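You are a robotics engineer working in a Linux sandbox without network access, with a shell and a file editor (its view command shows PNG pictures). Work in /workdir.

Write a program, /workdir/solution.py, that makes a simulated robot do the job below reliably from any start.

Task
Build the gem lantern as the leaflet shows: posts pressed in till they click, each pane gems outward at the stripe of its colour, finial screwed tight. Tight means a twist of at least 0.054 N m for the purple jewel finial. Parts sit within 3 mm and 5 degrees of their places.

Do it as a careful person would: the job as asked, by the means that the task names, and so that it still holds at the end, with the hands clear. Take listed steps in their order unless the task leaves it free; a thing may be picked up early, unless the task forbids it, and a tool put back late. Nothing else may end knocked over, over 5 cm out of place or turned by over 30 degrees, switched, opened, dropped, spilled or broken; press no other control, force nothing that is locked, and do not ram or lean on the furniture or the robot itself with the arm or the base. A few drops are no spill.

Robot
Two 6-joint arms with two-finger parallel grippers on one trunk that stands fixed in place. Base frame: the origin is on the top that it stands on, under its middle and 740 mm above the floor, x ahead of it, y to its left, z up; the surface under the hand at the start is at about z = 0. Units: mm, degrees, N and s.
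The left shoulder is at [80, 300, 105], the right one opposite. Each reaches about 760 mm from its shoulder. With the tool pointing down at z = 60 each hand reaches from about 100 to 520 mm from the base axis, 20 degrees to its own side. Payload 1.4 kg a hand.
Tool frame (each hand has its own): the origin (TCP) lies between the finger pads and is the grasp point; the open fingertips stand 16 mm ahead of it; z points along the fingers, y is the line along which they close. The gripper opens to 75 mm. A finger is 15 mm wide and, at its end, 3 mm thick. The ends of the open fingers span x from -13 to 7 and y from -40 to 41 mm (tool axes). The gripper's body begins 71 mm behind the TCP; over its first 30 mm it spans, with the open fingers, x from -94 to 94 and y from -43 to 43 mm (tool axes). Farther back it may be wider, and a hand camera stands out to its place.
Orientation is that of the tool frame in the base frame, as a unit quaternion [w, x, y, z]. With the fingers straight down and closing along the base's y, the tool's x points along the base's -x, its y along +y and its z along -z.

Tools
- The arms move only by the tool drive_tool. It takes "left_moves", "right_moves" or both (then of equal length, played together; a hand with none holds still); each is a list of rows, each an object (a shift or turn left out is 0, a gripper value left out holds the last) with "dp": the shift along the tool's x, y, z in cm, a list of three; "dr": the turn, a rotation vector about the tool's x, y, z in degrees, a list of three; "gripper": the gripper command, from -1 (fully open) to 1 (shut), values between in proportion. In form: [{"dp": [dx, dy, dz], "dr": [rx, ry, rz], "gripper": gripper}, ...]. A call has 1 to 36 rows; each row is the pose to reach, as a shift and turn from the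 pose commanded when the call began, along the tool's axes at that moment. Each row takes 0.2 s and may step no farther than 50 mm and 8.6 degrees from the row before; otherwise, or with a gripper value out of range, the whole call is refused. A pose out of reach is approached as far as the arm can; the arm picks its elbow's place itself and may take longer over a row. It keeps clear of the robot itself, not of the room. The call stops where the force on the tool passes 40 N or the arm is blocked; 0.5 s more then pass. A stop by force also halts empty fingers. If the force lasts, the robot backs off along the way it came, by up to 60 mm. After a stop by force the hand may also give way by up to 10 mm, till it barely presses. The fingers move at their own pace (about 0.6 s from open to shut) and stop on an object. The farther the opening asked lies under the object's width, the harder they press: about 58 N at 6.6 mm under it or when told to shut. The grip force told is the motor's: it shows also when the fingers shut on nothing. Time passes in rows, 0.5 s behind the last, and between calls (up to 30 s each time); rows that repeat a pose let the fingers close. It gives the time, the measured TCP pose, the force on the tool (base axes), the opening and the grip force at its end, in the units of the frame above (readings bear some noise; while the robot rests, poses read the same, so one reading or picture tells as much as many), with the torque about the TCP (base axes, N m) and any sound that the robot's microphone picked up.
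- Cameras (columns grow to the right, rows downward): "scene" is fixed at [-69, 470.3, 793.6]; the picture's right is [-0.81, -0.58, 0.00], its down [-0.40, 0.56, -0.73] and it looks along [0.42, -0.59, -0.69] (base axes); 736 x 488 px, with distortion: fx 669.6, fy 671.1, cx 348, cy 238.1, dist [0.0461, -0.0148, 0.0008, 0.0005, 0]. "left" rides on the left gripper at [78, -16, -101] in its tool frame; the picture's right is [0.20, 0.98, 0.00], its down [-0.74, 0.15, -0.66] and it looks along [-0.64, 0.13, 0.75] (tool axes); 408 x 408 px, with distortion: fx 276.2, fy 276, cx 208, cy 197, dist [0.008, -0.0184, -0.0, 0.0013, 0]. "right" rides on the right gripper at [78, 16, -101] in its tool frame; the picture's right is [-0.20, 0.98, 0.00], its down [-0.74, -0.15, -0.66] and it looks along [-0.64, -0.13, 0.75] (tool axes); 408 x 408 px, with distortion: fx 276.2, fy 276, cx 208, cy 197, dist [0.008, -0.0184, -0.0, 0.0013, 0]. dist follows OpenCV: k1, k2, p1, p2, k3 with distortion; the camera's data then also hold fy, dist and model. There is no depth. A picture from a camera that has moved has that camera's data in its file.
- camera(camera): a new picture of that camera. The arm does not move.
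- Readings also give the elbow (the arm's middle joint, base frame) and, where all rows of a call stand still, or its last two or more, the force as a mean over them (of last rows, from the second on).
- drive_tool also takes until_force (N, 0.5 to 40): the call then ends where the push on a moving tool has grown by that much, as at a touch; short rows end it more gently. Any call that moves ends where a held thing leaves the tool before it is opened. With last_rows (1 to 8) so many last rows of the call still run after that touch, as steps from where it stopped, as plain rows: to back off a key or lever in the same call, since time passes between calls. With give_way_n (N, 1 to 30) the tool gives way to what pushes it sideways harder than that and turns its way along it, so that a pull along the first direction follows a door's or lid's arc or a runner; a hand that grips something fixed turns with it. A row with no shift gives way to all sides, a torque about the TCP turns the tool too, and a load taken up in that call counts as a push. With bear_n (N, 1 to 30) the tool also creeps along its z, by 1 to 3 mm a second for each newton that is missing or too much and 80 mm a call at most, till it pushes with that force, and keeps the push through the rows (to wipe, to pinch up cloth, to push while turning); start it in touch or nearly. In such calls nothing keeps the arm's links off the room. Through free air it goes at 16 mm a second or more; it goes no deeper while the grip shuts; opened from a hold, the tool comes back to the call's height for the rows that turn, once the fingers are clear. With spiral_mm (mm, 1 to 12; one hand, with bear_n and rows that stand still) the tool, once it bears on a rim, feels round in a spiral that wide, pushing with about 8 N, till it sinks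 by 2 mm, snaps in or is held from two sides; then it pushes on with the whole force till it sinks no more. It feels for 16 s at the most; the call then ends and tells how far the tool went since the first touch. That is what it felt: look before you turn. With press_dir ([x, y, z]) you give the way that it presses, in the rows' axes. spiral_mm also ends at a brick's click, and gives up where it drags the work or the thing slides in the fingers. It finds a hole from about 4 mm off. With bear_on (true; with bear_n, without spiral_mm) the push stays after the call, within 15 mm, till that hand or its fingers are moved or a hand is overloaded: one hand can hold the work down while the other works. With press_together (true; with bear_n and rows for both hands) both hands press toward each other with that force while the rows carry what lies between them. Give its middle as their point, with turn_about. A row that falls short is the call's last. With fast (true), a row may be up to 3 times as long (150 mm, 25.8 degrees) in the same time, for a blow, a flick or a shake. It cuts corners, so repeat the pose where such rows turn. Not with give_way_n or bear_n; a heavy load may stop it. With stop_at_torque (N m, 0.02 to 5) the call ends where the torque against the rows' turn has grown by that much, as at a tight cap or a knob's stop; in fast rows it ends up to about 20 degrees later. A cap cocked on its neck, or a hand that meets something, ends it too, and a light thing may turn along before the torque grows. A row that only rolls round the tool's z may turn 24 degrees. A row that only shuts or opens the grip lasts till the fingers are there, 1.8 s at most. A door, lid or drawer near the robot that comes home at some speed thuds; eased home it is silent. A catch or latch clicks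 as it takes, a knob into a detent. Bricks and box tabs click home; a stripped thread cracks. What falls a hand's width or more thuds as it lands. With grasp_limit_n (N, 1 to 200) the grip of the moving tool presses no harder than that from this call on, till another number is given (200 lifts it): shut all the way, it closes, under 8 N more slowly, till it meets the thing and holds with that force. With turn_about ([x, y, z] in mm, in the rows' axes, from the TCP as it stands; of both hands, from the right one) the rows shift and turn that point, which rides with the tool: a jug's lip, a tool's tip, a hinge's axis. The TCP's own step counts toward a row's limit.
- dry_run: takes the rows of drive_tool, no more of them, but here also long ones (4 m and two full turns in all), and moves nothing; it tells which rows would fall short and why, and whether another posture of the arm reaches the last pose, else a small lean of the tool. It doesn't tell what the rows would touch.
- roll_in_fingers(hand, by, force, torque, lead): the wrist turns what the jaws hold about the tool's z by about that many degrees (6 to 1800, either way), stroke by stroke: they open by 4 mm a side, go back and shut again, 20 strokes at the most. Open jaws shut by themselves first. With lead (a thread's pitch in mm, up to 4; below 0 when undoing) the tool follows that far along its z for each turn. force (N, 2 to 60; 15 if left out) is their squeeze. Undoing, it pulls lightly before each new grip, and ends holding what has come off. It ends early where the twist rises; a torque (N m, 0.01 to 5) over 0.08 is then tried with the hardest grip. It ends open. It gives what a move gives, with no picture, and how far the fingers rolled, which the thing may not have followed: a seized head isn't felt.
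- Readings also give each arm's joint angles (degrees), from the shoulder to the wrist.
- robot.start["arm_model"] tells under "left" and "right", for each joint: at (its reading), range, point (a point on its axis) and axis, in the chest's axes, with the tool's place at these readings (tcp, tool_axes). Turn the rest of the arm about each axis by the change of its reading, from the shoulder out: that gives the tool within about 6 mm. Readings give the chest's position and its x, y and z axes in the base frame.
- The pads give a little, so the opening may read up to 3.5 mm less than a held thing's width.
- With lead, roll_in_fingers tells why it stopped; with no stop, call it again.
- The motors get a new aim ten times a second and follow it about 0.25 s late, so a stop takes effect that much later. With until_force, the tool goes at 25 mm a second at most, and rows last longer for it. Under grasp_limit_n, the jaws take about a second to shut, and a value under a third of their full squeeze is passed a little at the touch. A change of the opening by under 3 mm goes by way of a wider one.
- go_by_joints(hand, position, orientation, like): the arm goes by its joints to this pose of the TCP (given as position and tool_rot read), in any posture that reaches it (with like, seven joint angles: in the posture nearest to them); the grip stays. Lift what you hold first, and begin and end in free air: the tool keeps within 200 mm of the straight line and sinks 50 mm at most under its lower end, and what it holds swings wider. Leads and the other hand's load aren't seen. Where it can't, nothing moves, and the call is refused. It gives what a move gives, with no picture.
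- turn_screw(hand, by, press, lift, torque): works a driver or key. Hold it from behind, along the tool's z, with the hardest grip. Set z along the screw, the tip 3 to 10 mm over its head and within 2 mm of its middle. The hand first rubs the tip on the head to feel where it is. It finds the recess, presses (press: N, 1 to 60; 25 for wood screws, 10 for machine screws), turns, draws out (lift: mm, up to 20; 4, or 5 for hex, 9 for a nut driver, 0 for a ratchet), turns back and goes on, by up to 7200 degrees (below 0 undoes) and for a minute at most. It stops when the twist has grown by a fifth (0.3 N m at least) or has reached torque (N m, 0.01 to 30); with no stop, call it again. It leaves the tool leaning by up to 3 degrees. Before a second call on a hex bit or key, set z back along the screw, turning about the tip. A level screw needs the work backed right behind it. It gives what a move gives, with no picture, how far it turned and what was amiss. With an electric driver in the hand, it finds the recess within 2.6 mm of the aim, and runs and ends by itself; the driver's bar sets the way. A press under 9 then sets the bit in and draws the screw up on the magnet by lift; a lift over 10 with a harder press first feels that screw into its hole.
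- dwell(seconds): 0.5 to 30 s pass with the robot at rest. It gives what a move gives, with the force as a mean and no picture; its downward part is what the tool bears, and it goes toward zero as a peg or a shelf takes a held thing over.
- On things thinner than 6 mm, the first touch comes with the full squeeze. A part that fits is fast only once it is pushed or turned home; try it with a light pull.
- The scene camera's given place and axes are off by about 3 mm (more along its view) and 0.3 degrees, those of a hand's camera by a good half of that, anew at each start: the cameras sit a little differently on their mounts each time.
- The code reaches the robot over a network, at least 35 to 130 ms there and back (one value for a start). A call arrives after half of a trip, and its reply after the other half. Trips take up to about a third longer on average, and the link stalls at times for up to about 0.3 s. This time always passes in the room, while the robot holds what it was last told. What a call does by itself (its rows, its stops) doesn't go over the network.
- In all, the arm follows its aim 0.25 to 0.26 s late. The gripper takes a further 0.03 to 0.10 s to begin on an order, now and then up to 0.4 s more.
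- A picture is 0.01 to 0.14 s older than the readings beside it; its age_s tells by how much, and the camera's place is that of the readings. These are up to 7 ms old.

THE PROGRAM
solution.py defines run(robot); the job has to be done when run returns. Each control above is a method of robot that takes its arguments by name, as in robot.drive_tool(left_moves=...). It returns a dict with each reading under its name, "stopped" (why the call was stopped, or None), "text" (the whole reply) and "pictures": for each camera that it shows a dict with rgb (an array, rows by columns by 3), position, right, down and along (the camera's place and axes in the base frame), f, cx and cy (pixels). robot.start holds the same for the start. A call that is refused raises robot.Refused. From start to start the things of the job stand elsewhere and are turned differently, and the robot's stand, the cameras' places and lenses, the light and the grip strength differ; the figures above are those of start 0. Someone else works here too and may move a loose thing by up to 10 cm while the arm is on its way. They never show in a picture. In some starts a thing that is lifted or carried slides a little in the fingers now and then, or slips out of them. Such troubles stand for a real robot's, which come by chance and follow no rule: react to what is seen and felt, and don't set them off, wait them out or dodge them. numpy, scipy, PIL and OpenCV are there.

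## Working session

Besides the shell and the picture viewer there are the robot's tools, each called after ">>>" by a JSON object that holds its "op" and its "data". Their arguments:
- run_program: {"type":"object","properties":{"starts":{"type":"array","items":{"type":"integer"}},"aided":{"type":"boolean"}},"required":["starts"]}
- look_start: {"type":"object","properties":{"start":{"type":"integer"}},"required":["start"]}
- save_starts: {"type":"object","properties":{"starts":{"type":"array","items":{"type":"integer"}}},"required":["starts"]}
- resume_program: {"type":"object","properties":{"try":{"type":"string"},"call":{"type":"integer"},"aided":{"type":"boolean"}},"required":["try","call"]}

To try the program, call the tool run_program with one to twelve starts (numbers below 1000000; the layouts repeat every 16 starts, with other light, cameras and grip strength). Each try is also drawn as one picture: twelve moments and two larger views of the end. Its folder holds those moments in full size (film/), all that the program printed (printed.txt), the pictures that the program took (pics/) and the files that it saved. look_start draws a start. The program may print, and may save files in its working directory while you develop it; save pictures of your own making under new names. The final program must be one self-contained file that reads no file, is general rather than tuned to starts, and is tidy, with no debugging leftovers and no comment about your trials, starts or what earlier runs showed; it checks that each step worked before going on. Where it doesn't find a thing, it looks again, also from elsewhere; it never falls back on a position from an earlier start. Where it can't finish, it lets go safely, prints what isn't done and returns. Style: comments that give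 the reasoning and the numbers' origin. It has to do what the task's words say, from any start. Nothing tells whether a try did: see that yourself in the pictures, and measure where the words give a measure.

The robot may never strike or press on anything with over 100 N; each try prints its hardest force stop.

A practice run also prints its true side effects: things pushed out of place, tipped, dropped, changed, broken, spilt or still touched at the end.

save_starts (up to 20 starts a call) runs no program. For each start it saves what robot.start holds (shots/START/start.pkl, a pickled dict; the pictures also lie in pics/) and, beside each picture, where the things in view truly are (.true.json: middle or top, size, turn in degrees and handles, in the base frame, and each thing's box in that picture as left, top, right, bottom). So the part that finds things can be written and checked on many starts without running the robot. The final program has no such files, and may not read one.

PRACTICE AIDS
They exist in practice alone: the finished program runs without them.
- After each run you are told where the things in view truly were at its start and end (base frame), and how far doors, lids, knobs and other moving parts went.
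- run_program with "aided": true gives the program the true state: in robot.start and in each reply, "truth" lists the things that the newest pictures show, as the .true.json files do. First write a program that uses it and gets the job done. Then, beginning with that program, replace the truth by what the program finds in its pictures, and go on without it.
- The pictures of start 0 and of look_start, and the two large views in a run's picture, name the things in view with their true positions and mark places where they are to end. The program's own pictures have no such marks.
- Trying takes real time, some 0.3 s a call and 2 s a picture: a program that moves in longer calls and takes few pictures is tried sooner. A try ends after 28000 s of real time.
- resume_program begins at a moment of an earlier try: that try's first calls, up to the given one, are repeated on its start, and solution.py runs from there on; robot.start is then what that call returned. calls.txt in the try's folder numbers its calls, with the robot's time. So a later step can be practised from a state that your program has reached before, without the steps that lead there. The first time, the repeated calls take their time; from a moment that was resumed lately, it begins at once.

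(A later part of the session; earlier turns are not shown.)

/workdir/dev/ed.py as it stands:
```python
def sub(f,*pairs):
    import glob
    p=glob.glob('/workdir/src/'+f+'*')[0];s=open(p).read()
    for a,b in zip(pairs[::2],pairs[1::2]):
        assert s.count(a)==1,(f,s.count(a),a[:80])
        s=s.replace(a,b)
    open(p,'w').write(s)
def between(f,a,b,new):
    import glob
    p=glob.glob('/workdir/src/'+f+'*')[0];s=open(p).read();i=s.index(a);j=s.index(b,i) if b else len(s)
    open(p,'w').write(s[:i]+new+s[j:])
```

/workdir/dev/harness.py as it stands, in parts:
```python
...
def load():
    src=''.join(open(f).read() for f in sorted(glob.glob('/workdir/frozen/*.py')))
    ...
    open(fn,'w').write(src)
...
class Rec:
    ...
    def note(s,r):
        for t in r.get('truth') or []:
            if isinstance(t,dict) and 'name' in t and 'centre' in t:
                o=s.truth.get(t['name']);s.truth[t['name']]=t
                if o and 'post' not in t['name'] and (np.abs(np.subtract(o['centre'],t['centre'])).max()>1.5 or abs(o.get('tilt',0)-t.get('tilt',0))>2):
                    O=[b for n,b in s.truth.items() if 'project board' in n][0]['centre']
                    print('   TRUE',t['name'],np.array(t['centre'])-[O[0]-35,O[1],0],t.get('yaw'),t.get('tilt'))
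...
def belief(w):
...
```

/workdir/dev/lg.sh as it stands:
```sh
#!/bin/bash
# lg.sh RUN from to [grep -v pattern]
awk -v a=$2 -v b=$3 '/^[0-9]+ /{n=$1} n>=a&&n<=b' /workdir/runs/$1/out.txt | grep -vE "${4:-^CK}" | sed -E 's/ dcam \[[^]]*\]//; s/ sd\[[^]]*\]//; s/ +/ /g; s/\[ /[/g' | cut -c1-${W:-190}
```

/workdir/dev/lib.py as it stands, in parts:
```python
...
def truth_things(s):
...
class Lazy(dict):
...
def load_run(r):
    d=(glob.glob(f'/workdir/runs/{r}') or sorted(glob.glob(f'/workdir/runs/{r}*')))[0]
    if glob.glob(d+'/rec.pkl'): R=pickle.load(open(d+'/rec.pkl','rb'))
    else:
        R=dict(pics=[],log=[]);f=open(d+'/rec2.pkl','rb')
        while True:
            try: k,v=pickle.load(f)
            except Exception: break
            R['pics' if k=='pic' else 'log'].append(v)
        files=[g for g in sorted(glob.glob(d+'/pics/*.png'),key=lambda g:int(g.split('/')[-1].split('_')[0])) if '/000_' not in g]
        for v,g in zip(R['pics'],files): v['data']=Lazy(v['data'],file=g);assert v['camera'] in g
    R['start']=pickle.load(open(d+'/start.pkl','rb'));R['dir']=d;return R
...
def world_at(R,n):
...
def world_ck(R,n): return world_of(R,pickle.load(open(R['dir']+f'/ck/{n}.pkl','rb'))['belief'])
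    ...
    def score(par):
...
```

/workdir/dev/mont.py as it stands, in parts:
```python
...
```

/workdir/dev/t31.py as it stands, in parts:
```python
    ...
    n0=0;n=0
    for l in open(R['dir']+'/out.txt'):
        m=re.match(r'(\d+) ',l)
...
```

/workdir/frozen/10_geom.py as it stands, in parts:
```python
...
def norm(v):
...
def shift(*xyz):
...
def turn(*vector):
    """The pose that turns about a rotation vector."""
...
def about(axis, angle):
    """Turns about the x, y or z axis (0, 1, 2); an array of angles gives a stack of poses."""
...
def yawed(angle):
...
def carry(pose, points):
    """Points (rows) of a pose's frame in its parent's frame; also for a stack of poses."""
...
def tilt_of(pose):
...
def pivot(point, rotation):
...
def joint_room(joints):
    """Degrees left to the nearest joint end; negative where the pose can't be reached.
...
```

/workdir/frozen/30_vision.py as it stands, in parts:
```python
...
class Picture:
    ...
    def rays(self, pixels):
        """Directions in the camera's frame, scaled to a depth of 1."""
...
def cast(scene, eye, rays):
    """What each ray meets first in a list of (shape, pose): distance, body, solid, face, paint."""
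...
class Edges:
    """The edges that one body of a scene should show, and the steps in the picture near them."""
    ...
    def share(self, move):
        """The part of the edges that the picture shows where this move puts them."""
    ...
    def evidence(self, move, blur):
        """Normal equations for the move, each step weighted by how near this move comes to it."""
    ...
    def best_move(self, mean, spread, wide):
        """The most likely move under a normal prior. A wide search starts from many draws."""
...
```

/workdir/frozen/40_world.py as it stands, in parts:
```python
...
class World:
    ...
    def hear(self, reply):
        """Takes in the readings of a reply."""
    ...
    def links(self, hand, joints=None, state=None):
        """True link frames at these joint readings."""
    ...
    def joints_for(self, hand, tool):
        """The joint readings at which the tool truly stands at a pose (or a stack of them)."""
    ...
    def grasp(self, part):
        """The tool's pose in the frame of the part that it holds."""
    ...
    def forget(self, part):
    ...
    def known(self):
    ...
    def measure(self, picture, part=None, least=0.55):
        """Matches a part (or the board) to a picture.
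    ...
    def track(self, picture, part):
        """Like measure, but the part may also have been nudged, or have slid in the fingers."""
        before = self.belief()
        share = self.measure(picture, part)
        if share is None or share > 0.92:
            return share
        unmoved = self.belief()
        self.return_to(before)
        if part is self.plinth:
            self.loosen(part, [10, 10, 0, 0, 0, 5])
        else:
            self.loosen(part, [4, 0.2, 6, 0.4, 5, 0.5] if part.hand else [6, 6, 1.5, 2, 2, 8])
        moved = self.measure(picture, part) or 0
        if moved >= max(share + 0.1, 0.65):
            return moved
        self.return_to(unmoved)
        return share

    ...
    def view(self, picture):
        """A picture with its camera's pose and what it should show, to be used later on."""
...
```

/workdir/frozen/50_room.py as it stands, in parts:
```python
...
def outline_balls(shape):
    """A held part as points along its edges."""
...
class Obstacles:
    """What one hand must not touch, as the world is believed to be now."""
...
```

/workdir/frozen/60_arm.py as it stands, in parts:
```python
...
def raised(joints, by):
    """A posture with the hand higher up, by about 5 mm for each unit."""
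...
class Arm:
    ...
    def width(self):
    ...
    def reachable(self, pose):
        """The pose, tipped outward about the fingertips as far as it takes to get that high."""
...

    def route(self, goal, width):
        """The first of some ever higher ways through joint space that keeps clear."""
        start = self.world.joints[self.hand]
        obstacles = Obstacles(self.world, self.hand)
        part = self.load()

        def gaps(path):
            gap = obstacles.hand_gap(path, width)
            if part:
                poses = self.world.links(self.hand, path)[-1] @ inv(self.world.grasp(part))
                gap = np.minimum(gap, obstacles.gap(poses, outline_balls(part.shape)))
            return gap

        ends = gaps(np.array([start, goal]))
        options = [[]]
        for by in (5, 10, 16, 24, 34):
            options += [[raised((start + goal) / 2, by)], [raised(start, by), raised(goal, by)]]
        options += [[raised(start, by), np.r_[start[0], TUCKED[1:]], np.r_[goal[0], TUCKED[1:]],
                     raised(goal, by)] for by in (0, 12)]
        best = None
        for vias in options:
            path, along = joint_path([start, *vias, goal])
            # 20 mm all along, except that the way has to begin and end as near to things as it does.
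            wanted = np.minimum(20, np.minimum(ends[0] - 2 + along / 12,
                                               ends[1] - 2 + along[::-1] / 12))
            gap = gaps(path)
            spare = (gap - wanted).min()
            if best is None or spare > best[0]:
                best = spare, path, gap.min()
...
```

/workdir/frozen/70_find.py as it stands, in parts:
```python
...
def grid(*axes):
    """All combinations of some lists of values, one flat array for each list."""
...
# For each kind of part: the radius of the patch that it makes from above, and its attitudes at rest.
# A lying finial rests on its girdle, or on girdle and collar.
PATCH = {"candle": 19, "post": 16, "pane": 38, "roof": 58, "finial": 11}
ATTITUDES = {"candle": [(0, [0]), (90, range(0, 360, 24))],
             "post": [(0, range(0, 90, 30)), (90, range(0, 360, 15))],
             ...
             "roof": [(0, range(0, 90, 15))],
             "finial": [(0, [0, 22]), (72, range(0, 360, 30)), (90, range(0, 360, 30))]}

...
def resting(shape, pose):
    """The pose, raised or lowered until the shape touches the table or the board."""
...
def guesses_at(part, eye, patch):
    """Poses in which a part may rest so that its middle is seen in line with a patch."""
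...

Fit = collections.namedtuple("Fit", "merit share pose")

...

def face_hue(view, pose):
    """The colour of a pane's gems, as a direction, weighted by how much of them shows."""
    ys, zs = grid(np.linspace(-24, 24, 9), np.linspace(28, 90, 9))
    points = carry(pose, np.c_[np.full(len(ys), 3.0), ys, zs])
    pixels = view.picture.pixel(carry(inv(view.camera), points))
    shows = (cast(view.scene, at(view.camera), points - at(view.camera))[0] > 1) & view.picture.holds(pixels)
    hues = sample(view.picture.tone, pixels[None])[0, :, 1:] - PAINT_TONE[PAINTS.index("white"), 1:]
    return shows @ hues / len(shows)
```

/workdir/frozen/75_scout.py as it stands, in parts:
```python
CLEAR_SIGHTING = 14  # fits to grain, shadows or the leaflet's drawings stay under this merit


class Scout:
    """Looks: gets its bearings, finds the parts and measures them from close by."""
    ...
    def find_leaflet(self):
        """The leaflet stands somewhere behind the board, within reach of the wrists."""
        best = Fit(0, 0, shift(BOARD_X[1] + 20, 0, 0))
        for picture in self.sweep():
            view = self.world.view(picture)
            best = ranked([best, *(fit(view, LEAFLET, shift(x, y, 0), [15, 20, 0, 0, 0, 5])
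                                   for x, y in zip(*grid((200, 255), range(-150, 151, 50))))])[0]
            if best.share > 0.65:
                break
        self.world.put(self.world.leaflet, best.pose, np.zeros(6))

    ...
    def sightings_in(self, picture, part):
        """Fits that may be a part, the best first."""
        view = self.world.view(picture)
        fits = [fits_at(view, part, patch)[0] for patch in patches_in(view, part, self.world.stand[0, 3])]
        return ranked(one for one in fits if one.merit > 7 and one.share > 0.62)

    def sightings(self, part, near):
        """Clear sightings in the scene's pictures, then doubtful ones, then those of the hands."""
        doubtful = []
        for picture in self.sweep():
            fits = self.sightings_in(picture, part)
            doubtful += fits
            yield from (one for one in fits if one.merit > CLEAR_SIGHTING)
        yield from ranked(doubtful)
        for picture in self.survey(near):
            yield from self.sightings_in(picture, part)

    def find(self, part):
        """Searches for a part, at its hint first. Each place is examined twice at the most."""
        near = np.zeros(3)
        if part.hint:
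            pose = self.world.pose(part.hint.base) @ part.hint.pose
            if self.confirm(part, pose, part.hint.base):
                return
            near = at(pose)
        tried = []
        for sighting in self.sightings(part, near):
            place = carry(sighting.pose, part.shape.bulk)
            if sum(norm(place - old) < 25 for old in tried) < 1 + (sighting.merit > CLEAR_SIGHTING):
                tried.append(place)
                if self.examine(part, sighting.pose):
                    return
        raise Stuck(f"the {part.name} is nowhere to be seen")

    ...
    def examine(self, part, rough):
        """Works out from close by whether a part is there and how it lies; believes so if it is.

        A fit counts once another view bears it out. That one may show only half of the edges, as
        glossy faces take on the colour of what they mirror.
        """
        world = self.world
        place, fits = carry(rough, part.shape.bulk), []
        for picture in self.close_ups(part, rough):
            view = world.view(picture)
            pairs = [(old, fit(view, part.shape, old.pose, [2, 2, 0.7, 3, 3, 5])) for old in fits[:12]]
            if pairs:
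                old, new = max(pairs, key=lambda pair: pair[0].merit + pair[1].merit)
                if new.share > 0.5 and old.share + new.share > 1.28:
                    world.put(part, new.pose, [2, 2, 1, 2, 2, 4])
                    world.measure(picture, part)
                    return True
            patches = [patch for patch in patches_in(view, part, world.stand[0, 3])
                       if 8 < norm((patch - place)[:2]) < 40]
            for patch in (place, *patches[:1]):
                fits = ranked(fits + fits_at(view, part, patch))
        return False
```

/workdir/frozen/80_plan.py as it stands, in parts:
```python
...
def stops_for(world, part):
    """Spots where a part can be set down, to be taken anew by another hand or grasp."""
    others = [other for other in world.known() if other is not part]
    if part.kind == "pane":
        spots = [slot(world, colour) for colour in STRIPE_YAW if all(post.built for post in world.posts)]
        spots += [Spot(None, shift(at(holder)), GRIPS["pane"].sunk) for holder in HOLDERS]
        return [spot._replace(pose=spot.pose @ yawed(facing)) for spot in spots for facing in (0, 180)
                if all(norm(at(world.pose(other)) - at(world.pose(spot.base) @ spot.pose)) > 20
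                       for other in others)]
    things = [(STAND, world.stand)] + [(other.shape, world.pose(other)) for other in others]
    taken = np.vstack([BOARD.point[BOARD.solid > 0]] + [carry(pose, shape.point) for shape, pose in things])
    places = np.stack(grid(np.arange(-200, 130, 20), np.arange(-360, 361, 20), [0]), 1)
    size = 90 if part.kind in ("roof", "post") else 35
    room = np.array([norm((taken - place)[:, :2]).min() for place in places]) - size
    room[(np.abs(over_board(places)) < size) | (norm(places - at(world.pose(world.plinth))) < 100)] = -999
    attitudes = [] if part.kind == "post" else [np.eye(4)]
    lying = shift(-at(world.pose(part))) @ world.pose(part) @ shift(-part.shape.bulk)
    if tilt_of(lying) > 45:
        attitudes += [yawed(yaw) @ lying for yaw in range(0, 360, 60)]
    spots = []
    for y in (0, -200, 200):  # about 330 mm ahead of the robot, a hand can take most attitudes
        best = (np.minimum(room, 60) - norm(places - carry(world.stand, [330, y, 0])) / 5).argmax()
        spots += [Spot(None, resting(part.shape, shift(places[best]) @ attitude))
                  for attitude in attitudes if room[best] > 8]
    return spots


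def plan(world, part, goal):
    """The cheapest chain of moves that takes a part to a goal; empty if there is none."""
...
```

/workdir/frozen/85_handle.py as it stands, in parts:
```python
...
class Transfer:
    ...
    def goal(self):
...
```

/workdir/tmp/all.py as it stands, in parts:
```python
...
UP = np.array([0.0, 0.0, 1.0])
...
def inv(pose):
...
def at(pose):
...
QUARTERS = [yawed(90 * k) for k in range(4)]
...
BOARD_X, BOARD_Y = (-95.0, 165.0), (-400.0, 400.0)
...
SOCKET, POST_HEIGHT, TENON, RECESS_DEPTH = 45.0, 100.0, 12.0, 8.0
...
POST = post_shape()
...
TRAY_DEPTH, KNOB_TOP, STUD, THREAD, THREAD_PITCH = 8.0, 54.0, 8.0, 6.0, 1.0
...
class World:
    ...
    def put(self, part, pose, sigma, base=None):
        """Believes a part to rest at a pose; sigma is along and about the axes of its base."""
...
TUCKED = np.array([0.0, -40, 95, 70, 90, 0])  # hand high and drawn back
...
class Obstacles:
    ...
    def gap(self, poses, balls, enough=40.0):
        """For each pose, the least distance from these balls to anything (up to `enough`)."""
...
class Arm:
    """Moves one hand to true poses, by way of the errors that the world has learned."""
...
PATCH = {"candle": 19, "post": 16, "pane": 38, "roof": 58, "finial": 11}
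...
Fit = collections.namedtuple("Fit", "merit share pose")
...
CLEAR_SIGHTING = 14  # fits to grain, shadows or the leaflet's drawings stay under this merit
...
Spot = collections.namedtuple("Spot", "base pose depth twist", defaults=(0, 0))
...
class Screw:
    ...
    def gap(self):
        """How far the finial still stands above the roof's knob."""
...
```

```bash
cd /workdir/dev && W=150 ./lg.sh 025_start64 354 385 'board|plinth|^CK|travel>follow.*w 7[45]|finial' | head -40; echo; W=170 ./lg.sh 025_start68 429 464 'board|plinth|^CK|travel>follow.*w 7[45]|roof|PIC|fits'
```

```text
354 R lift>bring 10 t671 [218.4 -450.8 90.8] F [-0.2 0. -1.4] tz 0.00 w 27.4 g58 
 TRUE black lantern roof [-91. -244. 67.] -41.0 0
355 R hover>travel>follow 18 t676 [302.8 -242. 292.7] F [-0.2 -0.4 -2.5] tz 0.00 w 27.4 g58 
 TRUE black lantern roof [2. -37. 271.] -7.0 29
! TESTDROP roof 0.75 [16.8 -32.7 243.6] r[-26.3 -6.2 84.8]
356 R hover>travel>grip 3 t677 [302.4 -242.1 292.8] F [0.5 -0.4 0.8] tz 0.01 w 42.4 g0 
 TRUE black lantern roof [-4. -226. 35.] -23.0 137
357 R hover>travel>grip 6 t679 [304. -242.7 294.3] F [-0.3 -0. -0.8] tz -0.01 w 0.2 g44 
358 R back_off>grip 3 t680 [303.8 -241.9 294.3] F [0. -0.4 -0.2] tz -0.02 w 46.2 g0 
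359 R back_off>line 3 t682 [303.8 -241.9 294.3] F [-0.1 -0.3 0. ] tz 0.00 w 46.2 g0 
! Lost the roof; looking for it
362 PIC right check_loose_parts>find>confirm>close_ups>look_at>look
 roof 0.38 [-0.2 0.1 125. ] r[0. 0. 89.3] 
 roof 0.36 [-0.2 0.1 125. ] r[0. 0. 89.3] 
364 PIC scene check_loose_parts>find>sightings>sweep
 fits roof [-4.7 -9. 25. ] [(31.8, 0.62, 4), (18.1, 0.53, 3), (10.4, 0.48, 5)]
366 L check_loose_parts>find>sightings>sweep>park>travel>follow 15 t695 [211.8 192.4 323.2] F [-0.1 -0.3 0.9] tz 0.00 w 16.4 g0 
367 PIC scene check_loose_parts>find>sightings>sweep
 fits roof [271.3 -540. 25. ] [(-47.5, 0.06, 3), (-48.6, 0.13, 2), (-49.8, 0.14, 2)]
 fits roof [-16.7 15. 25. ] [(30.3, 0.88, 6), (22.0, 0.77, 3), (16.9, 0.8, 7)]
368 L check_loose_parts>find>examine>close_ups>look_at>park>travel>follow 15 t699 [222.9 392.9 322.9] F [0.4 -0.5 -0.4] tz 0.01 w 16.4 g0 
370 PIC right check_loose_parts>find>examine>close_ups>look_at>look
 fits roof [-44.3 11.9 149.9] [(0.0, 0, 0), (0.0, 0, 0), (0.0, 0, 1)]
372 PIC right check_loose_parts>find>examine>close_ups>look_at>look
 fits roof [-44.3 11.9 149.9] [(0.0, 0, 3), (0.0, 0, 3), (0.0, 0, 6)]
374 PIC right check_loose_parts>find>examine>close_ups>look_at>look
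 fits roof [-44.3 11.9 149.9] [(0.0, 0, 0), (0.0, 0, 1), (0.0, 0, 2)]
EXAMINED roof False [-42.7 11.5 133. ] r[-5.3 1.4 89.3] 
376 L check_loose_parts>find>sightings>sweep>park>travel>follow 12 t716 [109.2 481.8 323.3] F [-0.3 -0.2 -0.8] tz -0.02 w 16.4 g0 
377 PIC scene check_loose_parts>find>sightings>sweep
 fits roof [1.3 -255. 25. ] [(-4.3, 0.39, 4), (-10.0, 0.43, 12), (-11.9, 0.31, 5)]
 fits roof [-4.7 -9. 25. ] [(36.1, 0.65, 10), (13.5, 0.53, 6), (12.4, 0.51, 5)]
378 L check_loose_parts>find>examine>close_ups>look_at>park>travel>follow 12 t720 [224.9 395.3 323.1] F [-0.1 0.4 0.4] tz 0.00 w 16.4 g0 
380 PIC right check_loose_parts>find>examine>close_ups>look_at>look
 fits roof [-43.8 11.9 149.6] [(0.0, 0, 0), (0.0, 0, 0), (0.0, 0, 2)]
382 PIC right check_loose_parts>find>examine>close_ups>look_at>look
 fits roof [-43.8 11.9 149.6] [(0.0, 0, 8), (0.0, 0, 5), (0.0, 0, 3)]
384 PIC right check_loose_parts>find>examine>close_ups>look_at>look
 fits roof [-43.8 11.9 149.6] [(0.0, 0, 0), (0.0, 0, 4), (0.0, 0, 2)]
EXAMINED roof False [-46.7 11.8 132.8] r[9.9 0.6 -1.4] 

 finial 0.95 [-79.5 -363.8 8.9] r[-0.3 -1.2 3.9] 
PLAN finial [('left', 2.4, 40)]
431 L pick>travel>follow 20 t743 [216.8 -284.1 92.4] F [-1.3 4.2 -0.8] tz 0.02 w 42.2 g0 
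 TRUE purple jewel finial [-3. -316. 25.] 164.0 0
 finial 0.03 [-79.5 -363.8 8.9] r[-0.2 -1.2 3.9] 
 finial 0.06 [-79.5 -363.8 8.9] r[-0.2 -1.2 3.9] 
433 L back_off>grip 3 t744 [216.8 -284.1 92.5] F [-1. 2.8 -0.5] tz 0.07 w 42.2 g0 
434 L back_off>line 3 t745 [216.8 -284.1 92.5] F [-0.9 2.7 -0.4] tz 0.01 w 42.2 g0 
! Lost the finial; looking for it
436 L check_loose_parts>find>confirm>close_ups>look_at>park>travel>follow 34 t753 [224.1 394.3 326.4] F [-0.6 1. -0.5] tz -0.01 w 42.2 g0 
 finial 0.02 [-79.5 -363.8 8.9] r[-0.3 -1.2 3.9] 
 finial 0.11 [-79.5 -363.8 8.9] r[-0.3 -1.2 3.9] 
442 L check_loose_parts>find>sightings>sweep>park>travel>follow 15 t766 [214.9 193.3 324.4] F [0.4 0.3 -0.8] tz 0.01 w 42.2 g0 
444 L check_loose_parts>find>examine>close_ups>look_at>park>travel>follow 15 t770 [226.9 391.4 323. ] F [0.6 -0.2 -0.3] tz -0.02 w 42.2 g0 
 finial 0.72 [-3.6 -315.7 10.8] r[-0.1 -0.2 3.7] 
EXAMINED finial True [-2.2 -317.1 8.3] r[-1.7 -2.3 2.7] [-3.6 -315.7 10.8] r[-0.1 -0.2 3.7]
PLAN finial [('left', 2.0, 35)]
450 L pick>travel>follow 33 t792 [303. -234.9 95.4] F [-1.3 2.6 -0.4] tz -0.01 w 42.2 g0 
 finial 0.89 [-3.9 -314.8 9.7] r[0.9 -1.2 4.5] 
 finial 0.89 [-4.2 -314.3 10. ] r[0.5 -1.2 4.1] 
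452 L pick>line 3 t793 [295.3 -234.5 89.3] F [-0.9 2.3 -0.6] tz -0.02 w 42.2 g0 
453 L pick>line 7 until_force=12 t795 [295.9 -234.4 59. ] F [-0.1 -0.2 0.2] tz -0.01 w 42.2 g0 
 finial 0.85 [-4. -314.9 9.7] r[0.9 -1.3 4.4] 
 finial 0.88 [-4.8 -315.3 9.7] r[0.7 -1.7 5.9] 
455 L pick>settle>line 3 t797 [293.6 -235.2 58.2] F [1.1 -2.5 0.6] tz -0.05 w 42.2 g0 
456 L pick>settle>line 3 t798 [296.2 -235.7 59.9] F [-1.9 3.4 -0.4] tz 0.02 w 42.2 g0 
457 L pick>grip 6 grasp_limit_n=20 t801 [296. -235.8 58.9] F [-0.3 0.5 -0.1] tz -0.01 w 25.2 g16 
458 L lift>bring 10 t804 [295.7 -234.3 86.6] F [0.1 -0.5 0.1] tz -0.03 w 25.2 g16 
 TRUE purple jewel finial [-3. -315. 53.] 163.0 0
459 L seat_finial>hover>travel>follow 11 t807 [339.7 -124.2 202.9] F [0.7 -1.1 -0.1] tz 0.06 w 25.2 g16 
 TRUE purple jewel finial [38. -210. 171.] 162.0 5
! TESTDROP finial 0.38 [38.1 -210.3 155.2] r[-2.2 2.9 2.8]
460 L seat_finial>hover>travel>grip 3 t808 [339.3 -123.7 203.2] F [0.3 -0.7 0.5] tz 0.03 w 38.9 g0 heard: thud
 TRUE purple jewel finial [71. -253. 25.] -71.0 178
461 L seat_finial>hover>travel>grip 6 t812 [339.1 -124.1 204.1] F [-0.3 0.3 -0.5] tz -0.02 w 0.5 g0 
462 L back_off>grip 3 t814 [339.3 -123.8 203.8] F [-0.2 0. -0.4] tz 0.00 w 42.0 g0 
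463 L back_off>line 3 t815 [339.3 -123.8 203.8] F [-0.5 0.4 -0.6] tz 0.06 w 42.0 g0 
! Lost the finial; looking for it
```

```bash
cd /workdir/dev && cp -r ../src ../tmp/src_025 && cat > e43.py <<'E'
from ed import *
between('70','Fit = collections','def face_hue','''Fit = collections.namedtuple("Fit", "merit share pose spread")


def spread_of(*sigma):
    return np.diag(np.square(sigma, dtype=float) + 1e-6)


def fit(view, shape, pose, spread):
    """Fits a shape to one view, from a guess with some covariance (in mm and degrees)."""
    picture, camera, scene = view
    total = np.zeros(6)
    for step in range(3):
        edges = Edges(picture, camera, [(shape, pose), *scene], 0)
        if edges.count < 8:
            return Fit(0, 0, pose, spread)
        move = edges.best_move(-total, spread, wide=step == 0)
        total += move
        pose = shift(move[:3]) @ pivot(edges.centre, turn(move[3:])) @ pose
    stiffness = inv(spread)
    spread = inv(stiffness + edges.evidence(move, 0.6)[0])
    # An edge proves little where a known thing has one too.
    sides = np.vstack([edges.pixel - 2 * edges.across, edges.pixel + 2 * edges.across])
    before, after = np.split(cast(scene, at(camera), picture.rays(sides) @ camera[:3, :3].T)[1], 2)
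    edges.vote[(before != after).any(1)] *= 0.1
    # An edge that is found scores up to 2.6; about 1 comes about by chance.
    merit = edges.score(move, 0.9) - edges.vote.sum() - total @ stiffness @ total / 2
    return Fit(merit, edges.share(move), pose, spread)


def ranked(fits):
    return sorted(fits, key=lambda one: -one.merit)


def fits_at(view, part, patch):
    """How well each attitude of a part explains a patch, the best first."""
    aside = 3 + PATCH[part.kind] / 4
    rise, lean = (4, 7) if part.hint else (1, 3)  # what has fallen may lean on something
    return ranked(fit(view, part.shape, guess, spread_of(aside, aside, rise, lean, lean, 8))
                  for guess in guesses_at(part, at(view.camera), patch))


def refit(view, shape, old):
    """Takes a fit on to another view, whose camera's place is about 1 mm off."""
    return fit(view, shape, old.pose, 2 * old.spread + spread_of(1, 1, 0.5, 1, 1, 1))


''')
sub('70','''# A lying finial rests on its girdle, or on girdle and collar.
''','''# Besides the plain ones, a candle rests on rim and flame, and a finial on its collar or crown.
''','''(90, range(0, 360, 24))],''','''(90, range(0, 360, 24)), (131, range(0, 360, 30))],''',
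'''"finial": [(0, [0, 22]), (72, range(0, 360, 30)), (90, range(0, 360, 30))]}''',
'''"finial": [(0, [0, 22]), (180, [0, 22]), *((tilt, range(0, 360, 30)) for tilt in (72, 90, 131))]}''')
sub('75','''fit(view, part.shape, old.pose, [2, 2, 0.7, 3, 3, 5])''','refit(view, part.shape, old)',
'''                    world.put(part, new.pose, [2, 2, 1, 2, 2, 4])
                    world.measure(picture, part)
''','''                    world.put(part, new.pose, [1.5, 1.5, 1, 2, 2, 4])
''','Fit(0, 0, shift(BOARD_X[1] + 20, 0, 0))','Fit(0, 0, shift(BOARD_X[1] + 20, 0, 0), None)',
'[15, 20, 0, 0, 0, 5])','spread_of(15, 20, 0, 0, 0, 5))')
sub('40','''        unmoved = self.belief()
''','''        unmoved, place = self.belief(), carry(self.pose(part), part.shape.middle)
''','''        if moved >= max(share + 0.1, 0.65):
''','''        # A match farther off may be a neighbour that looks the same.
        if moved >= max(share + 0.1, 0.65) and norm(carry(self.pose(part), part.shape.middle) - place) < 22:
''')
sub('80','''    lying = shift(-at(world.pose(part))) @ world.pose(part) @ shift(-part.shape.bulk)
    if tilt_of(lying) > 45:
        attitudes += [yawed(yaw) @ lying for yaw in range(0, 360, 60)]
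''','''    if tilt_of(world.pose(part)) > 45:
        attitudes += [yawed(yaw) @ about(1, 90.0) @ shift(-part.shape.bulk) for yaw in range(0, 360, 60)]
''')
sub('60','''    def route(self, goal, width):''','''    def low_ways(self, start, goal):
        """Corners of ways that only lift the hand over a stretch, the lowest first."""
        stations = np.linspace(0, 1, 5)
        poses = self.world.links(self.hand, start + np.outer(stations, goal - start))[-1]
        ways = []
        for lift in (15, 30, 50, 75, 105, 140):
            corners = self.world.joints_for(
                self.hand, np.array([self.reachable(shift(UP * lift) @ pose) for pose in poses]))
            for first, last in itertools.combinations_with_replacement(range(5), 2):
                if joint_room(corners[[first, last]]).min() > 0:
                    ways.append((lift * (1 + stations[last] - stations[first]), corners[[first, last]]))
        return [corners for _, corners in sorted(ways, key=lambda way: way[0])]

    def ways(self, start, goal):
        """Corners of ever higher ways. A load goes low and level, where a fall does least harm."""
        yield []
        if self.load():
            yield from self.low_ways(start, goal)
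        for by in (5, 10, 16, 24, 34):
            yield [raised((start + goal) / 2, by)]
            yield [raised(start, by), raised(goal, by)]
        for by in (0, 12):
            yield [raised(start, by), np.r_[start[0], TUCKED[1:]], np.r_[goal[0], TUCKED[1:]],
                   raised(goal, by)]

    def route(self, goal, width):''','''        options = [[]]
        for by in (5, 10, 16, 24, 34):
            options += [[raised((start + goal) / 2, by)], [raised(start, by), raised(goal, by)]]
        options += [[raised(start, by), np.r_[start[0], TUCKED[1:]], np.r_[goal[0], TUCKED[1:]],
                     raised(goal, by)] for by in (0, 12)]
''','','for vias in options:','for vias in self.ways(start, goal):','The first of some ever higher ways through joint space that keeps clear.','The first way through joint space that keeps clear.')
E
python e43.py && cat > t33.py <<'E'
"""replays the examinations of some runs"""
from lib import *
import re,time
def fm(P): return '%s t%.0f'%(carry(P,part.shape.middle).round(0),tilt_of(P))
for d in sorted(sum((glob.glob('/workdir/runs/'+a) for a in sys.argv[1:]),[])):
    R=load_run(d.split('/')[-1]);ns=[];k=0;out=[]
    for l in open(d+'/out.txt'):
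        if 'PIC' in l and 'examine' in l: ns.append(int(l.split()[0]))
        m=re.match(r'EXAMINED (.*) (True|False) \[([^]]*)\] r\[([^]]*)\]',l)
        if m:
            k+=1
            if k<9 and ns:
                w=world_at(R,ns[0])[0];part=[p for p in w.parts if p.name==m[1]][0]
                sc=Scout(w,None)
                def cu(p,r):
                    for n in ns:
                        w2,pic=world_at(R,n)
                        for a in('state','spread','told','joints','width'): setattr(w,a,getattr(w2,a))
                        w.forget(part);yield pic
                sc.close_ups=cu
                r=np.radians(np.array(m[4].split(),float)[:2]);z=np.r_[r,np.sqrt(max(0,1-r@r))]
                rough=shift(np.array(m[3].split(),float)+(z-UP)*part.shape.bulk[2])
                ok=sc.examine(part,rough)
                T=[t for p in R['pics'] if p['n'] in ns for t in p['truth'] if part.kind in t.get('name','')]
                O=[t for t in truth_things(int(d.split('start')[-1])) if 'project board' in t['name']][0]['centre']
                e=min((np.array(t['centre'])-[O[0]-35,O[1],0]-carry(w.pose(part),part.shape.middle) for t in T),key=norm,default=np.full(3,99.)) if ok else 0
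                out.append(f"{m[1]} {m[2][0]}>{str(ok)[0]}"+(f" e{e.round(0).astype(int)} t{tilt_of(w.pose(part)):.0f}" if ok else ''))
            ns=[]
    print(d[-11:],' | '.join(out).replace('[ ','[').replace('  ',' '))
E
python t33.py '023*' '024*' '025*'
```

```text
023_start32 roof T>T e[0 0 -1] t1 | candle T>T e[-1 0 0] t0 | finial T>T e[1 0 -2] t2 | post 1 T>T e[1 -1 1] t93
023_start37 roof T>T e[-1 0 0] t0 | candle T>T e[-1 -1 1] t1 | finial T>T e[-1 0 -1] t3 | candle F>F | candle F>F | candle F>F
023_start38 roof T>T e[0 0 0] t0 | candle T>T e[-2 -2 2] t0 | finial F>T e[-1 0 -1] t3 | finial F>T e[0 0 -1] t1 | finial T>T e[-1 0 -1] t1 | candle F>F | candle F>F
023_start45 roof T>T e[0 0 -1] t1 | candle T>T e[0 0 1] t1 | finial T>T e[0 1 -1] t1 | candle F>F | candle F>F | candle F>T e[-257  89  40] t64 | candle F>F | candle F>T e[-263  88  42] t64
024_start48 roof T>T e[0 0 -1] t0 | candle T>T e[-1 -1 1] t0 | finial T>T e[1 1 -2] t2
024_start49 roof T>T e[0 0 0] t3 | candle T>T e[-1 -1 0] t0 | finial T>T e[0 0 -2] t2
024_start50 roof T>T e[-1 0 1] t1 | candle T>T e[-1 -1 2] t1 | finial T>T e[0 0 -2] t2
024_start51 roof T>T e[0 1 0] t5 | candle T>T e[0 -1 0] t20 | finial T>T e[0 0 -1] t91
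024_start52 roof T>T e[0 0 0] t0 | candle T>T e[0 -1 1] t0 | finial T>T e[1 1 -2] t2
024_start53 roof T>T e[0 0 0] t1 | candle T>T e[-1 -1 2] t1 | finial T>T e[-1 0 -1] t2
024_start54 roof T>T e[0 -1 1] t0 | candle T>T e[-2 -2 2] t0 | finial T>T e[-1 -1 0] t3
024_start58 roof T>T e[0 0 -1] t5 | candle T>T e[-1 0 0] t0 | finial T>T e[0 1 -2] t92
024_start59 roof T>T e[-1 1 -1] t0 | candle F>F | candle T>T e[2 0 -2] t90 | finial T>T e[0 1 -2] t2
024_start61 roof T>T e[0 0 0] t0 | candle T>T e[0 0 0] t1 | finial T>T e[0 1 -1] t1
025_start64 roof T>T e[0 -1 0] t0 | candle T>T e[-1 -1 0] t1 | finial T>T e[0 0 -2] t2 | candle T>T e[-1 -1 2] t1 | roof F>F | roof F>F | roof F>F | roof F>F
025_start68 roof T>T e[0 0 0] t0 | candle T>T e[-1 -1 1] t0 | finial T>T e[1 1 -2] t2 | candle T>T e[-1 1 0] t0 | post 2 T>F | finial T>T e[1 0 -2] t2 | finial F>T e[-1 0 0] t180 | finial F>T e[-1 -1 1] t179
025_start69 roof T>T e[0 0 0] t1 | candle T>T e[-1 -1 1] t1 | finial T>T e[-1 0 -1] t1 | roof T>T e[0 0 0] t1
025_start70 roof T>T e[0 -1 1] t0 | candle T>T e[-2 -2 2] t1 | finial T>T e[-1 0 -1] t1 | post 2 T>F
025_start76 roof T>T e[1 0 -1] t1 | candle T>T e[-1 -1 1] t2 | finial T>T e[1 0 -2] t1
025_start77 roof T>T e[-1 0 0] t1 | candle T>T e[0 0 1] t0 | finial T>T e[-1 -2 -2] t0
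```

```bash
cd /workdir/dev && python - <<'E'
s=open('t33.py').read()
s=s.replace("import re,time","""import re,time,lib
LOG=[];_r=lib.refit
def r2(v,s,o):
    n=_r(v,s,o);LOG.append((o,n));return n
lib.refit=r2""").replace("ok=sc.examine(part,rough)","LOG.clear();ok=sc.examine(part,rough);b=max(LOG,key=lambda p:p[0].merit+p[1].merit,default=None)")
s=s.replace("""f" e{e.round(0).astype(int)} t{tilt_of(w.pose(part)):.0f}" if ok else ''))""","""f" e{norm(e):.0f}" if ok else '')+(' %.0f+%.0f %.2f %.2f t%.0f'%(b[0].merit,b[1].merit,b[0].share,b[1].share,tilt_of(b[1].pose)) if b else ''))""").replace('f"{m[1]} {m[2]','f"{m[1][0]} {m[2]')
open('t33.py','w').write(s)
E
python t33.py '023*' '024_start5[189]' '025_start6*' '025_start70' | sed 's/ 0\./ ./g'; W=150 ./lg.sh 025_start68 196 215 'board|plinth|^CK|travel>follow.*w 7[45]|roof|finial'
```

```text
023_start32 r T>T e1 122+120 .94 .93 t1 | c T>T e1 46+37 .92 .92 t0 | f T>T e2 41+31 .89 .80 t2 | p T>T e2 45+61 .82 .94 t93
023_start37 r T>T e1 127+114 .95 .89 t0 | c T>T e2 35+21 .89 .73 t1 | f T>T e1 40+36 .88 .79 t3 | c F>F -6+-2 .36 .36 t140 | c F>F -9+-21 .13 .15 t136 | c F>F -10+-5 .18 .25 t123
023_start38 r T>T e1 113+108 .92 .92 t0 | c T>T e4 34+26 .92 .90 t0 | f F>T e1 39+20 .86 .67 t3 | f F>T e1 36+16 .82 .62 t1 | f T>T e2 39+20 .83 .67 t1 | c F>F -4+-10 .38 .18 t90 | c F>F 0+0 .38 .00 t85
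023_start45 r T>T e1 97+88 .90 .86 t1 | c T>T e1 38+26 .92 .82 t1 | f T>T e2 51+35 .88 .83 t1 | c F>F -2+6 .61 .65 t66 | c F>F 8+-3 .75 .48 t103 | c F>T e275 1+4 .69 .63 t64 | c F>F 1+-4 .44 .32 t89 | c F>T e281 -0+5 .63 .68 t64
024_start51 r T>T e1 108+67 .88 .76 t5 | c T>T e1 26+16 .77 .88 t20 | f T>T e1 43+50 .89 .80 t91
024_start58 r T>T e1 118+86 .95 .84 t5 | c T>T e1 39+38 .87 .92 t0 | f T>T e2 48+50 .92 .89 t92
024_start59 r T>T e2 107+115 .90 .90 t0 | c F>F 4+4 .56 .56 t91 | c T>T e3 26+13 .81 .69 t90 | f T>T e2 36+27 .86 .78 t2
025_start64 r T>T e1 120+123 .94 .93 t0 | c T>T e1 48+33 .95 .82 t1 | f T>T e2 43+35 .93 .83 t2 | c T>T e2 64+52 .98 .98 t1 | r F>F 0+8 .00 .79 t14 | r F>F 0+5 .00 .59 t23 | r F>F 0+7 .00 .75 t18 | r F>F 0+12 .00 .85 t10
025_start68 r T>T e1 116+117 .89 .90 t0 | c T>T e2 33+30 .89 .92 t0 | f T>T e2 36+29 .80 .72 t2 | c T>T e1 73+38 .98 .87 t0 | p T>F 30+20 .67 .57 t92 | f T>T e2 36+26 .78 .69 t2 | f F>T e1 47+38 .79 .71 t180 | f F>T e1 43+37 .71 .72 t179
025_start69 r T>T e1 126+103 .94 .83 t1 | c T>T e2 33+29 .89 .78 t1 | f T>T e1 42+33 .86 .72 t1 | r T>T e0 94+91 .86 .80 t1
025_start70 r T>T e1 97+96 .88 .85 t0 | c T>T e3 35+23 .88 .86 t1 | f T>T e1 28+18 .71 .64 t1 | p T>F 0+0 .00 .00 t90
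196 L seat_post>hover>travel>grip 3 t336 [260.4 29.4 172.3] F [-0.2 0.1 -0.3] tz -0.04 w 32.2 g0 
197 L seat_post>hover>travel>grip 6 t338 [260.4 29.4 172.3] F [0.1 -0.2 0.1] tz 0.01 w 0.1 g39 
198 L back_off>grip 3 t339 [260.4 29.4 172.3] F [-0.2 -0.3 0.1] tz 0.01 w 34.3 g0 
199 L back_off>line 3 t340 [260.4 29.4 172.3] F [-0.2 -0.2 0.1] tz -0.01 w 34.3 g0 
! Lost the post 2; looking for it
202 PIC left check_loose_parts>find>confirm>close_ups>look_at>look
 post 2 0.25 [-44.5 -45.3 33. ] r[0. 0. -89.9] 
 post 2 0.25 [-44.5 -45.3 33. ] r[0. 0. -89.9] 
204 PIC scene check_loose_parts>find>sightings>sweep
 fits post 2 [-133.7 -18. 25. ] [(20.4, 0.85, 101), (19.6, 0.97, 82), (6.8, 0.54, 90)]
 fits post 2 [52.3 39. 25. ] [(5.1, 0.78, 91), (2.0, 0.73, 89), (1.4, 0.76, 89)]
 fits post 2 [310.3 -519. 25. ] [(-1.6, 0.32, 91), (-1.7, 0.33, 93), (-4.1, 0.27, 91)]
 fits post 2 [-46.7 39. 25. ] [(6.1, 0.53, 88), (3.9, 0.63, 88), (0.1, 0.47, 91)]
 fits post 2 [91.3 -240. 25. ] [(6.6, 0.53, 4), (5.7, 0.53, 4), (3.4, 0.67, 91)]
 fits post 2 [-31.7 132. 25. ] [(2.1, 0.46, 1), (0.1, 0.52, 89), (-0.5, 0.38, 90)]
206 PIC left check_loose_parts>find>examine>close_ups>look_at>look
 fits post 2 [-137.9 -34.6 7.4] [(79.6, 0.97, 88), (24.7, 0.68, 89), (20.3, 0.65, 88)]
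 fits post 2 [-133.7 -45. 25. ] [(12.2, 0.59, 88), (5.6, 0.56, 88), (2.4, 0.51, 87)]
208 PIC left check_loose_parts>find>examine>close_ups>look_at>look
 post 2 0.88 [-126.7 -60.1 9. ] r[-21.7 53. 112.1] 
EXAMINED post 2 True [-150.4 12.9 16.7] r[14.3 -54.4 -74.5] [-126.7 -60.1 9. ] r[-21.7 53. 112.1]
PLAN post 2 [('left', 3.3, 70)]
209 L pick>travel>follow 12 t370 [136.6 89.8 60.8] F [0. -1. 0.7] tz 0.01 w 33.8 g0 
210 PIC left pick>sight>look
 post 2 0.90 [-126.9 -60.3 9. ] r[-21.1 53.3 111.3] 
 post 2 0.86 [-128. -59.4 9.6] r[-20.8 53.4 111.2] 
211 L pick>line 3 t371 [138.7 92.7 58. ] F [0.1 -1. 0.6] tz 0.01 w 33.8 g0 
212 L pick>line 6 until_force=12 t373 [136.1 90.4 35.6] F [-0.2 0.1 1. ] tz 0.01 w 33.8 g0 
213 PIC left pick>sight>look
 post 2 0.87 [-126.9 -60.3 8.9] r[-21.1 53.3 111.2] 
 post 2 0.88 [-127.6 -59.8 9.1] r[-21. 53.3 110.8] 
214 L pick>settle>line 3 t375 [135.7 90.4 35.7] F [0.8 -0.9 0.5] tz 0.00 w 33.8 g0 
215 L pick>settle>line 3 t376 [138.5 92.6 34.5] F [-0.7 -0.1 0.4] tz 0.02 w 33.8 g0 
```

```bash
cd /workdir/dev && cat > e44.py <<'E'
from ed import *
sub('70','''    return ranked(fit(view, part.shape, guess, spread_of(aside, aside, rise, lean, lean, 8))
                  for guess in guesses_at(part, at(view.camera), patch))
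''','''    spread = spread_of(aside, aside, rise, lean, lean, 8)
    fits = ranked(fit(view, part.shape, guess, spread) for guess in guesses_at(part, at(view.camera), patch))
    if part.kind == "post":  # the patch may be anywhere along it
        fits += [fit(view, POST, fits[0].pose @ shift(0, 0, slide) @ pivot(POST.middle, about(0, flip)), spread)
                 for slide, flip in zip(*grid(range(-45, 46, 15), (0, 180)))]
    return ranked(fits)
''')
sub('75','''                if new.share > 0.5 and old.share + new.share > 1.28:
''','''                if old.merit + new.merit > 2 * CLEAR and all(
                        one.merit > DOUBTFUL and one.share > 0.5 for one in (old, new)):
''','''CLEAR_SIGHTING = 14  # fits to grain, shadows or the leaflet's drawings stay under this merit
''','''DOUBTFUL, CLEAR = 7, 14  # merits: fits to grain, shadows or the leaflet's drawings reach about 8
''','one.merit > 7 and','one.merit > DOUBTFUL and','one.merit > CLEAR_SIGHTING','one.merit > CLEAR','sighting.merit > CLEAR_SIGHTING','sighting.merit > CLEAR')
E
python e44.py; python t33.py 025_start68 023_start45 | sed 's/ 0\./ ./g'; cat > t34.py <<'E'
"""replays the sightings in scene pictures"""
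from lib import *
import re
for d in sorted(sum((glob.glob('/workdir/runs/'+a) for a in sys.argv[1:]),[])):
    R=load_run(d.split('/')[-1]);out=[];n=None;cnt={}
    O=[t for t in truth_things(int(d.split('start')[-1])) if 'project board' in t['name']][0]['centre']
    for l in open(d+'/out.txt'):
        if 'PIC' in l: n=int(l.split()[0]) if 'sightings>sweep' in l else None
        m=re.match(r' +fits (.*?) \[',l)
        if m and n:
            cnt[m[1]]=cnt.get(m[1],0)+1
            if cnt[m[1]]<5:
                w,pic=world_at(R,n);part=[p for p in w.parts if p.name==m[1]][0]
                T=[np.array(t['centre'])-[O[0]-35,O[1],0] for p in R['pics'] if p['n']==n for t in p['truth'] if part.kind in t.get('name','')]
                s=Scout(w,None).sightings_in(pic,part)
                out.append(m[1][0]+('' if T else '(hid)')+' '+','.join('%.0f%s'%(x.merit,'' if min([norm(t-carry(x.pose,part.shape.middle)) for t in T]+[99])<20 else 'X') for x in s))
            n=None
    print(d[-11:],' | '.join(out))
E
python t34.py '023*' '024*' '025*'
```

```text
023_start45 r T>T e1 97+88 .90 .86 t1 | c T>T e1 38+26 .92 .82 t1 | f T>T e2 51+35 .88 .83 t1 | c F>F -2+6 .61 .65 t66 | c F>F 8+-3 .75 .48 t103 | c F>F 1+4 .69 .63 t64 | c F>F 1+-4 .44 .32 t89 | c F>F -0+5 .63 .68 t64
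025_start68 r T>T e1 116+117 .89 .90 t0 | c T>T e2 33+30 .89 .92 t0 | f T>T e2 36+29 .80 .72 t2 | c T>T e1 73+38 .98 .87 t0 | p T>T e1 85+87 .98 .88 t89 | f T>T e2 36+26 .78 .69 t2 | f F>T e1 47+38 .79 .71 t180 | f F>T e1 43+37 .71 .72 t179
023_start32 r  | r 66 | c 26 | f 25 | p 20X,11X | r 60 | r 64
023_start37 r 65 | c 18 | f 18 | c 20 | c 19 | c 20
023_start38 r 82 | c 21 | f 24 | f 22 | f 24 | f 24 | c  | c  | c 
023_start45 r 80 | c 27 | f 22 | c 32 | c  | c 
024_start48 r  | r 40 | c 19 | f 17
024_start49 r 12 | r 51 | c 15 | f 14
024_start50 r 33 | c 27 | f 21
024_start51 r 63 | c 15 | f 27
024_start52 r 85 | c 21 | f 22
024_start53 r 70 | c 24 | f 25
024_start54 r 80 | c 19 | f 27
024_start58 r 46 | c  | c  | c 11 | f 15
024_start59 r 49,9X | c  | c 9X | c 
024_start61 r 17 | c 18 | f 26
025_start64 r  | c 24 | c 32 | r  | r  | r 
025_start68 r 54 | c 15 | f 31 | c 16X | p 30X | f 16
025_start69 r 71 | c 25 | f 27 | r 90
025_start70 r 83,7X | c 24 | f 23 | p 
025_start76 r 64 | c 18 | f 9
025_start77 r  | r 67 | c 8X | c  | c  | f 23
```

```bash
cd /workdir/dev && cat > t35.py <<'E'
from lib import *
import time
for d in sorted(sum((glob.glob('/workdir/runs/'+a) for a in sys.argv[1:]),[])):
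    R=load_run(d.split('/')[-1]);L={x[0]:x for x in R['log']};out=[]
    for p in R['pics']:
        if 'hover>watch' in p['who']:
            w,_=world_at(R,p['n']);h=p['camera'];goal=w.joints[h].copy();w.hear(L[p['n']-2][3]);a=Arm(w,h);part=a.load();o=[]
            for low in (0,1):
                if not low: a.low_ways=lambda s,g:[]
                else: del a.low_ways
                t=time.process_time();path=a.route(goal,a.width());t=time.process_time()-t
                P=w.links(h,path)[-1]@inv(w.grasp(part));z=carry(P,part.shape.corners)[...,2].min(1)
                o.append('%.0f/%.0f'%(z.max(),tilt_of(P).max()))
            out.append(part.name[:2]+' '+'>'.join(dict.fromkeys(o))+(' %.1fs'%t if t>.5 else ''))
    print(d[-7:],' | '.join(out))
E
python t35.py '024_start5[1349]' 024_start48
```

```text
Traceback (most recent call last):
  File "/workdir/dev/t35.py", line 7, in <module>
    w,_=world_at(R,p['n']);h=p['camera'];goal=w.joints[h].copy();w.hear(L[p['n']-2][3]);a=Arm(w,h);part=a.load();o=[]
                                                                 ~~~~~~^^^^^^^^^^^^^^^^
  File "/workdir/tmp/all.py", line 572, in hear
    w, x, y, z = reply[hand + "_tool_rot"]
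                 ~~~~~^^^^^^^^^^^^^^^^^^^^
KeyError: 'right_tool_rot'
```

```bash
cd /workdir/dev && sed -i "s/w.hear(L\[p\['n'\]-2\]\[3\])/w.hear([L[k][3] for k in range(1,p['n']-1) if L[k][1]!='camera'][-1])/" t35.py && python t35.py '024_start5[1349]' 024_start48
```

```text
start48 ca 73/6>61/1 | po 68/6>96/1 | po 244/45>98/1 | po 65/11 | po 53/7 | ye 151/10>154/2 | bl 66/6>59/1 | bl 147/8>147/6 | re 183/21>166/11 | gr 170/18>172/3 | ro 221/29>170/0 | fi 221/6>231/5 | fi 220/2>217/4
start51 ca 295/64>58/20 | po 95/18 | po 242/36>92/3 | po 69/1 | po 64/2 | bl 250/26>162/9 | bl 162/5>164/8 | ye 72/3>61/4 | ye 175/14>172/11 | re 184/17>174/15 | gr 174/19>169/8 | ro 279/49>157/32 0.7s | fi 36/92 | fi 327/91>218/91 1.1s | fi 227/7>219/8
start53 ca 70/5>56/1 | po 92/6>93/1 | po 105/13>105/2 | po 57/1 | po 66/6>61/1 | ye 179/19>168/10 | bl 200/16>167/6 | re 199/13>174/10 | gr 189/23>167/12 | ro 161/21 | fi 233/9>216/13 | fi 229/2>212/5
start54 ca 218/31 | po 81/7>84/1 | po 248/46>120/7 | po 65/5>56/1 | po 61/7>61/1 | ye 197/21>169/8 | bl 189/17>168/6 | re 209/13>167/4 | gr 164/11>159/6 | ro 190/20>170/4 | fi 203/3 1.0s | fi 223/5>221/9
start59 ca 75/89>69/86 | po 71/6>99/0 | po 239/44>100/1 | po 67/12 | po 55/8 | ye 160/7>156/2 | bl 67/7>60/2 | bl 167/9>158/3 | re 186/21>168/16 | gr 170/18>173/4 | ro 186/12>158/2 | fi 219/6>230/2 | fi 219/2>213/4
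```

```bash
cd /workdir/dev && cat > t36.py <<'E'
from lib import *
import time
rng=np.random.default_rng(1)
for run in ('024_start48','024_start52'):
    R=load_run(run);cks=sorted(int(f.split('/')[-1][:-4]) for f in glob.glob(R['dir']+'/ck/*'))
    for name,tilts in (('finial',(180,131,72)),('candle',(131,)),('post 2',(90,))):
        n=[n for n in cks if (lambda w:w.roof.built if name=='finial' else w.finial in w.known() if name=='candle' else w.posts[0].built)(world_ck(R,n))][0]
        for tilt in tilts:
            o=[]
            while len(o)<(16 if 'post' in name else 6):
                w=world_ck(R,n);part=[p for p in w.parts if p.name==name][0]
                xy=rng.uniform([-130,-330],[60,-60]) if 'post' not in name else rng.uniform([-140,-100],[70,260])
                P=resting(part.shape,shift(xy,0)@yawed(rng.uniform(0,360))@about(1,float(tilt))@shift(-part.shape.bulk))
                if Obstacles(w,'left',[part],True).gap((shift(0,0,10)@P)[None],outline_balls(part.shape))[0]<3: continue
                w.put(part,P,[1]*6)
                goal={'finial':Spot(w.roof, shift(0, 0, KNOB_TOP), STUD, 60),'candle':Spot(w.plinth, shift(0, 0, -8), 8),'post 2':Spot(w.plinth, QUARTERS[2] @ shift(SOCKET, SOCKET, 0), TENON)}[name]
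                m=plan(w,part,goal);o.append('%d:%.0f'%(len(m),sum(x.cost for x in m)) if m else 'NO%s'%xy.round().astype(int))
            print(run[-2:],name,tilt,' '.join(o))
E
time python t36.py
```

```text
48 finial 180 NO[  50 -246] NO[  27 -220] NO[-125 -127] NO[ -67 -117] NO[ -44 -294] NO[ -91 -259]
48 finial 131 2:5 2:5 2:5 2:5 2:5 NO[-122 -187]
48 finial 72 1:3 1:2 1:2 1:2 1:3 1:3
48 candle 131 NO[ 34 -93] 2:4 2:5 2:4 2:5 2:4
48 post 2 90 1:3 1:3 NO[-118  128] NO[ 42 128] 1:3 NO[-101   41] 1:3 NO[-60  81] NO[-80 182] NO[-133  -33] 1:3 NO[-130  -37] NO[-115   30] NO[ -3 118] 1:3 1:3
52 finial 180 NO[ -10 -164] NO[  23 -118] NO[  -3 -143] NO[-125 -312] NO[  13 -312] NO[ -77 -181]
52 finial 131 2:5 2:5 2:5 2:5 2:5 NO[-118 -316]
52 finial 72 2:4 2:3 1:2 1:2 1:2 1:2
52 candle 131 2:4 2:4 2:4 2:4 2:5 2:4
52 post 2 90 NO[-104  121] NO[-121  -24] 1:3 NO[ 53 208] NO[-105  230] NO[-106  159] 1:3 NO[  9 160] 1:3 1:3 1:3 NO[-96 102] 1:3 1:3 1:3 1:3
real	2m20.842s
user	2m19.343s
sys	0m1.159s
```

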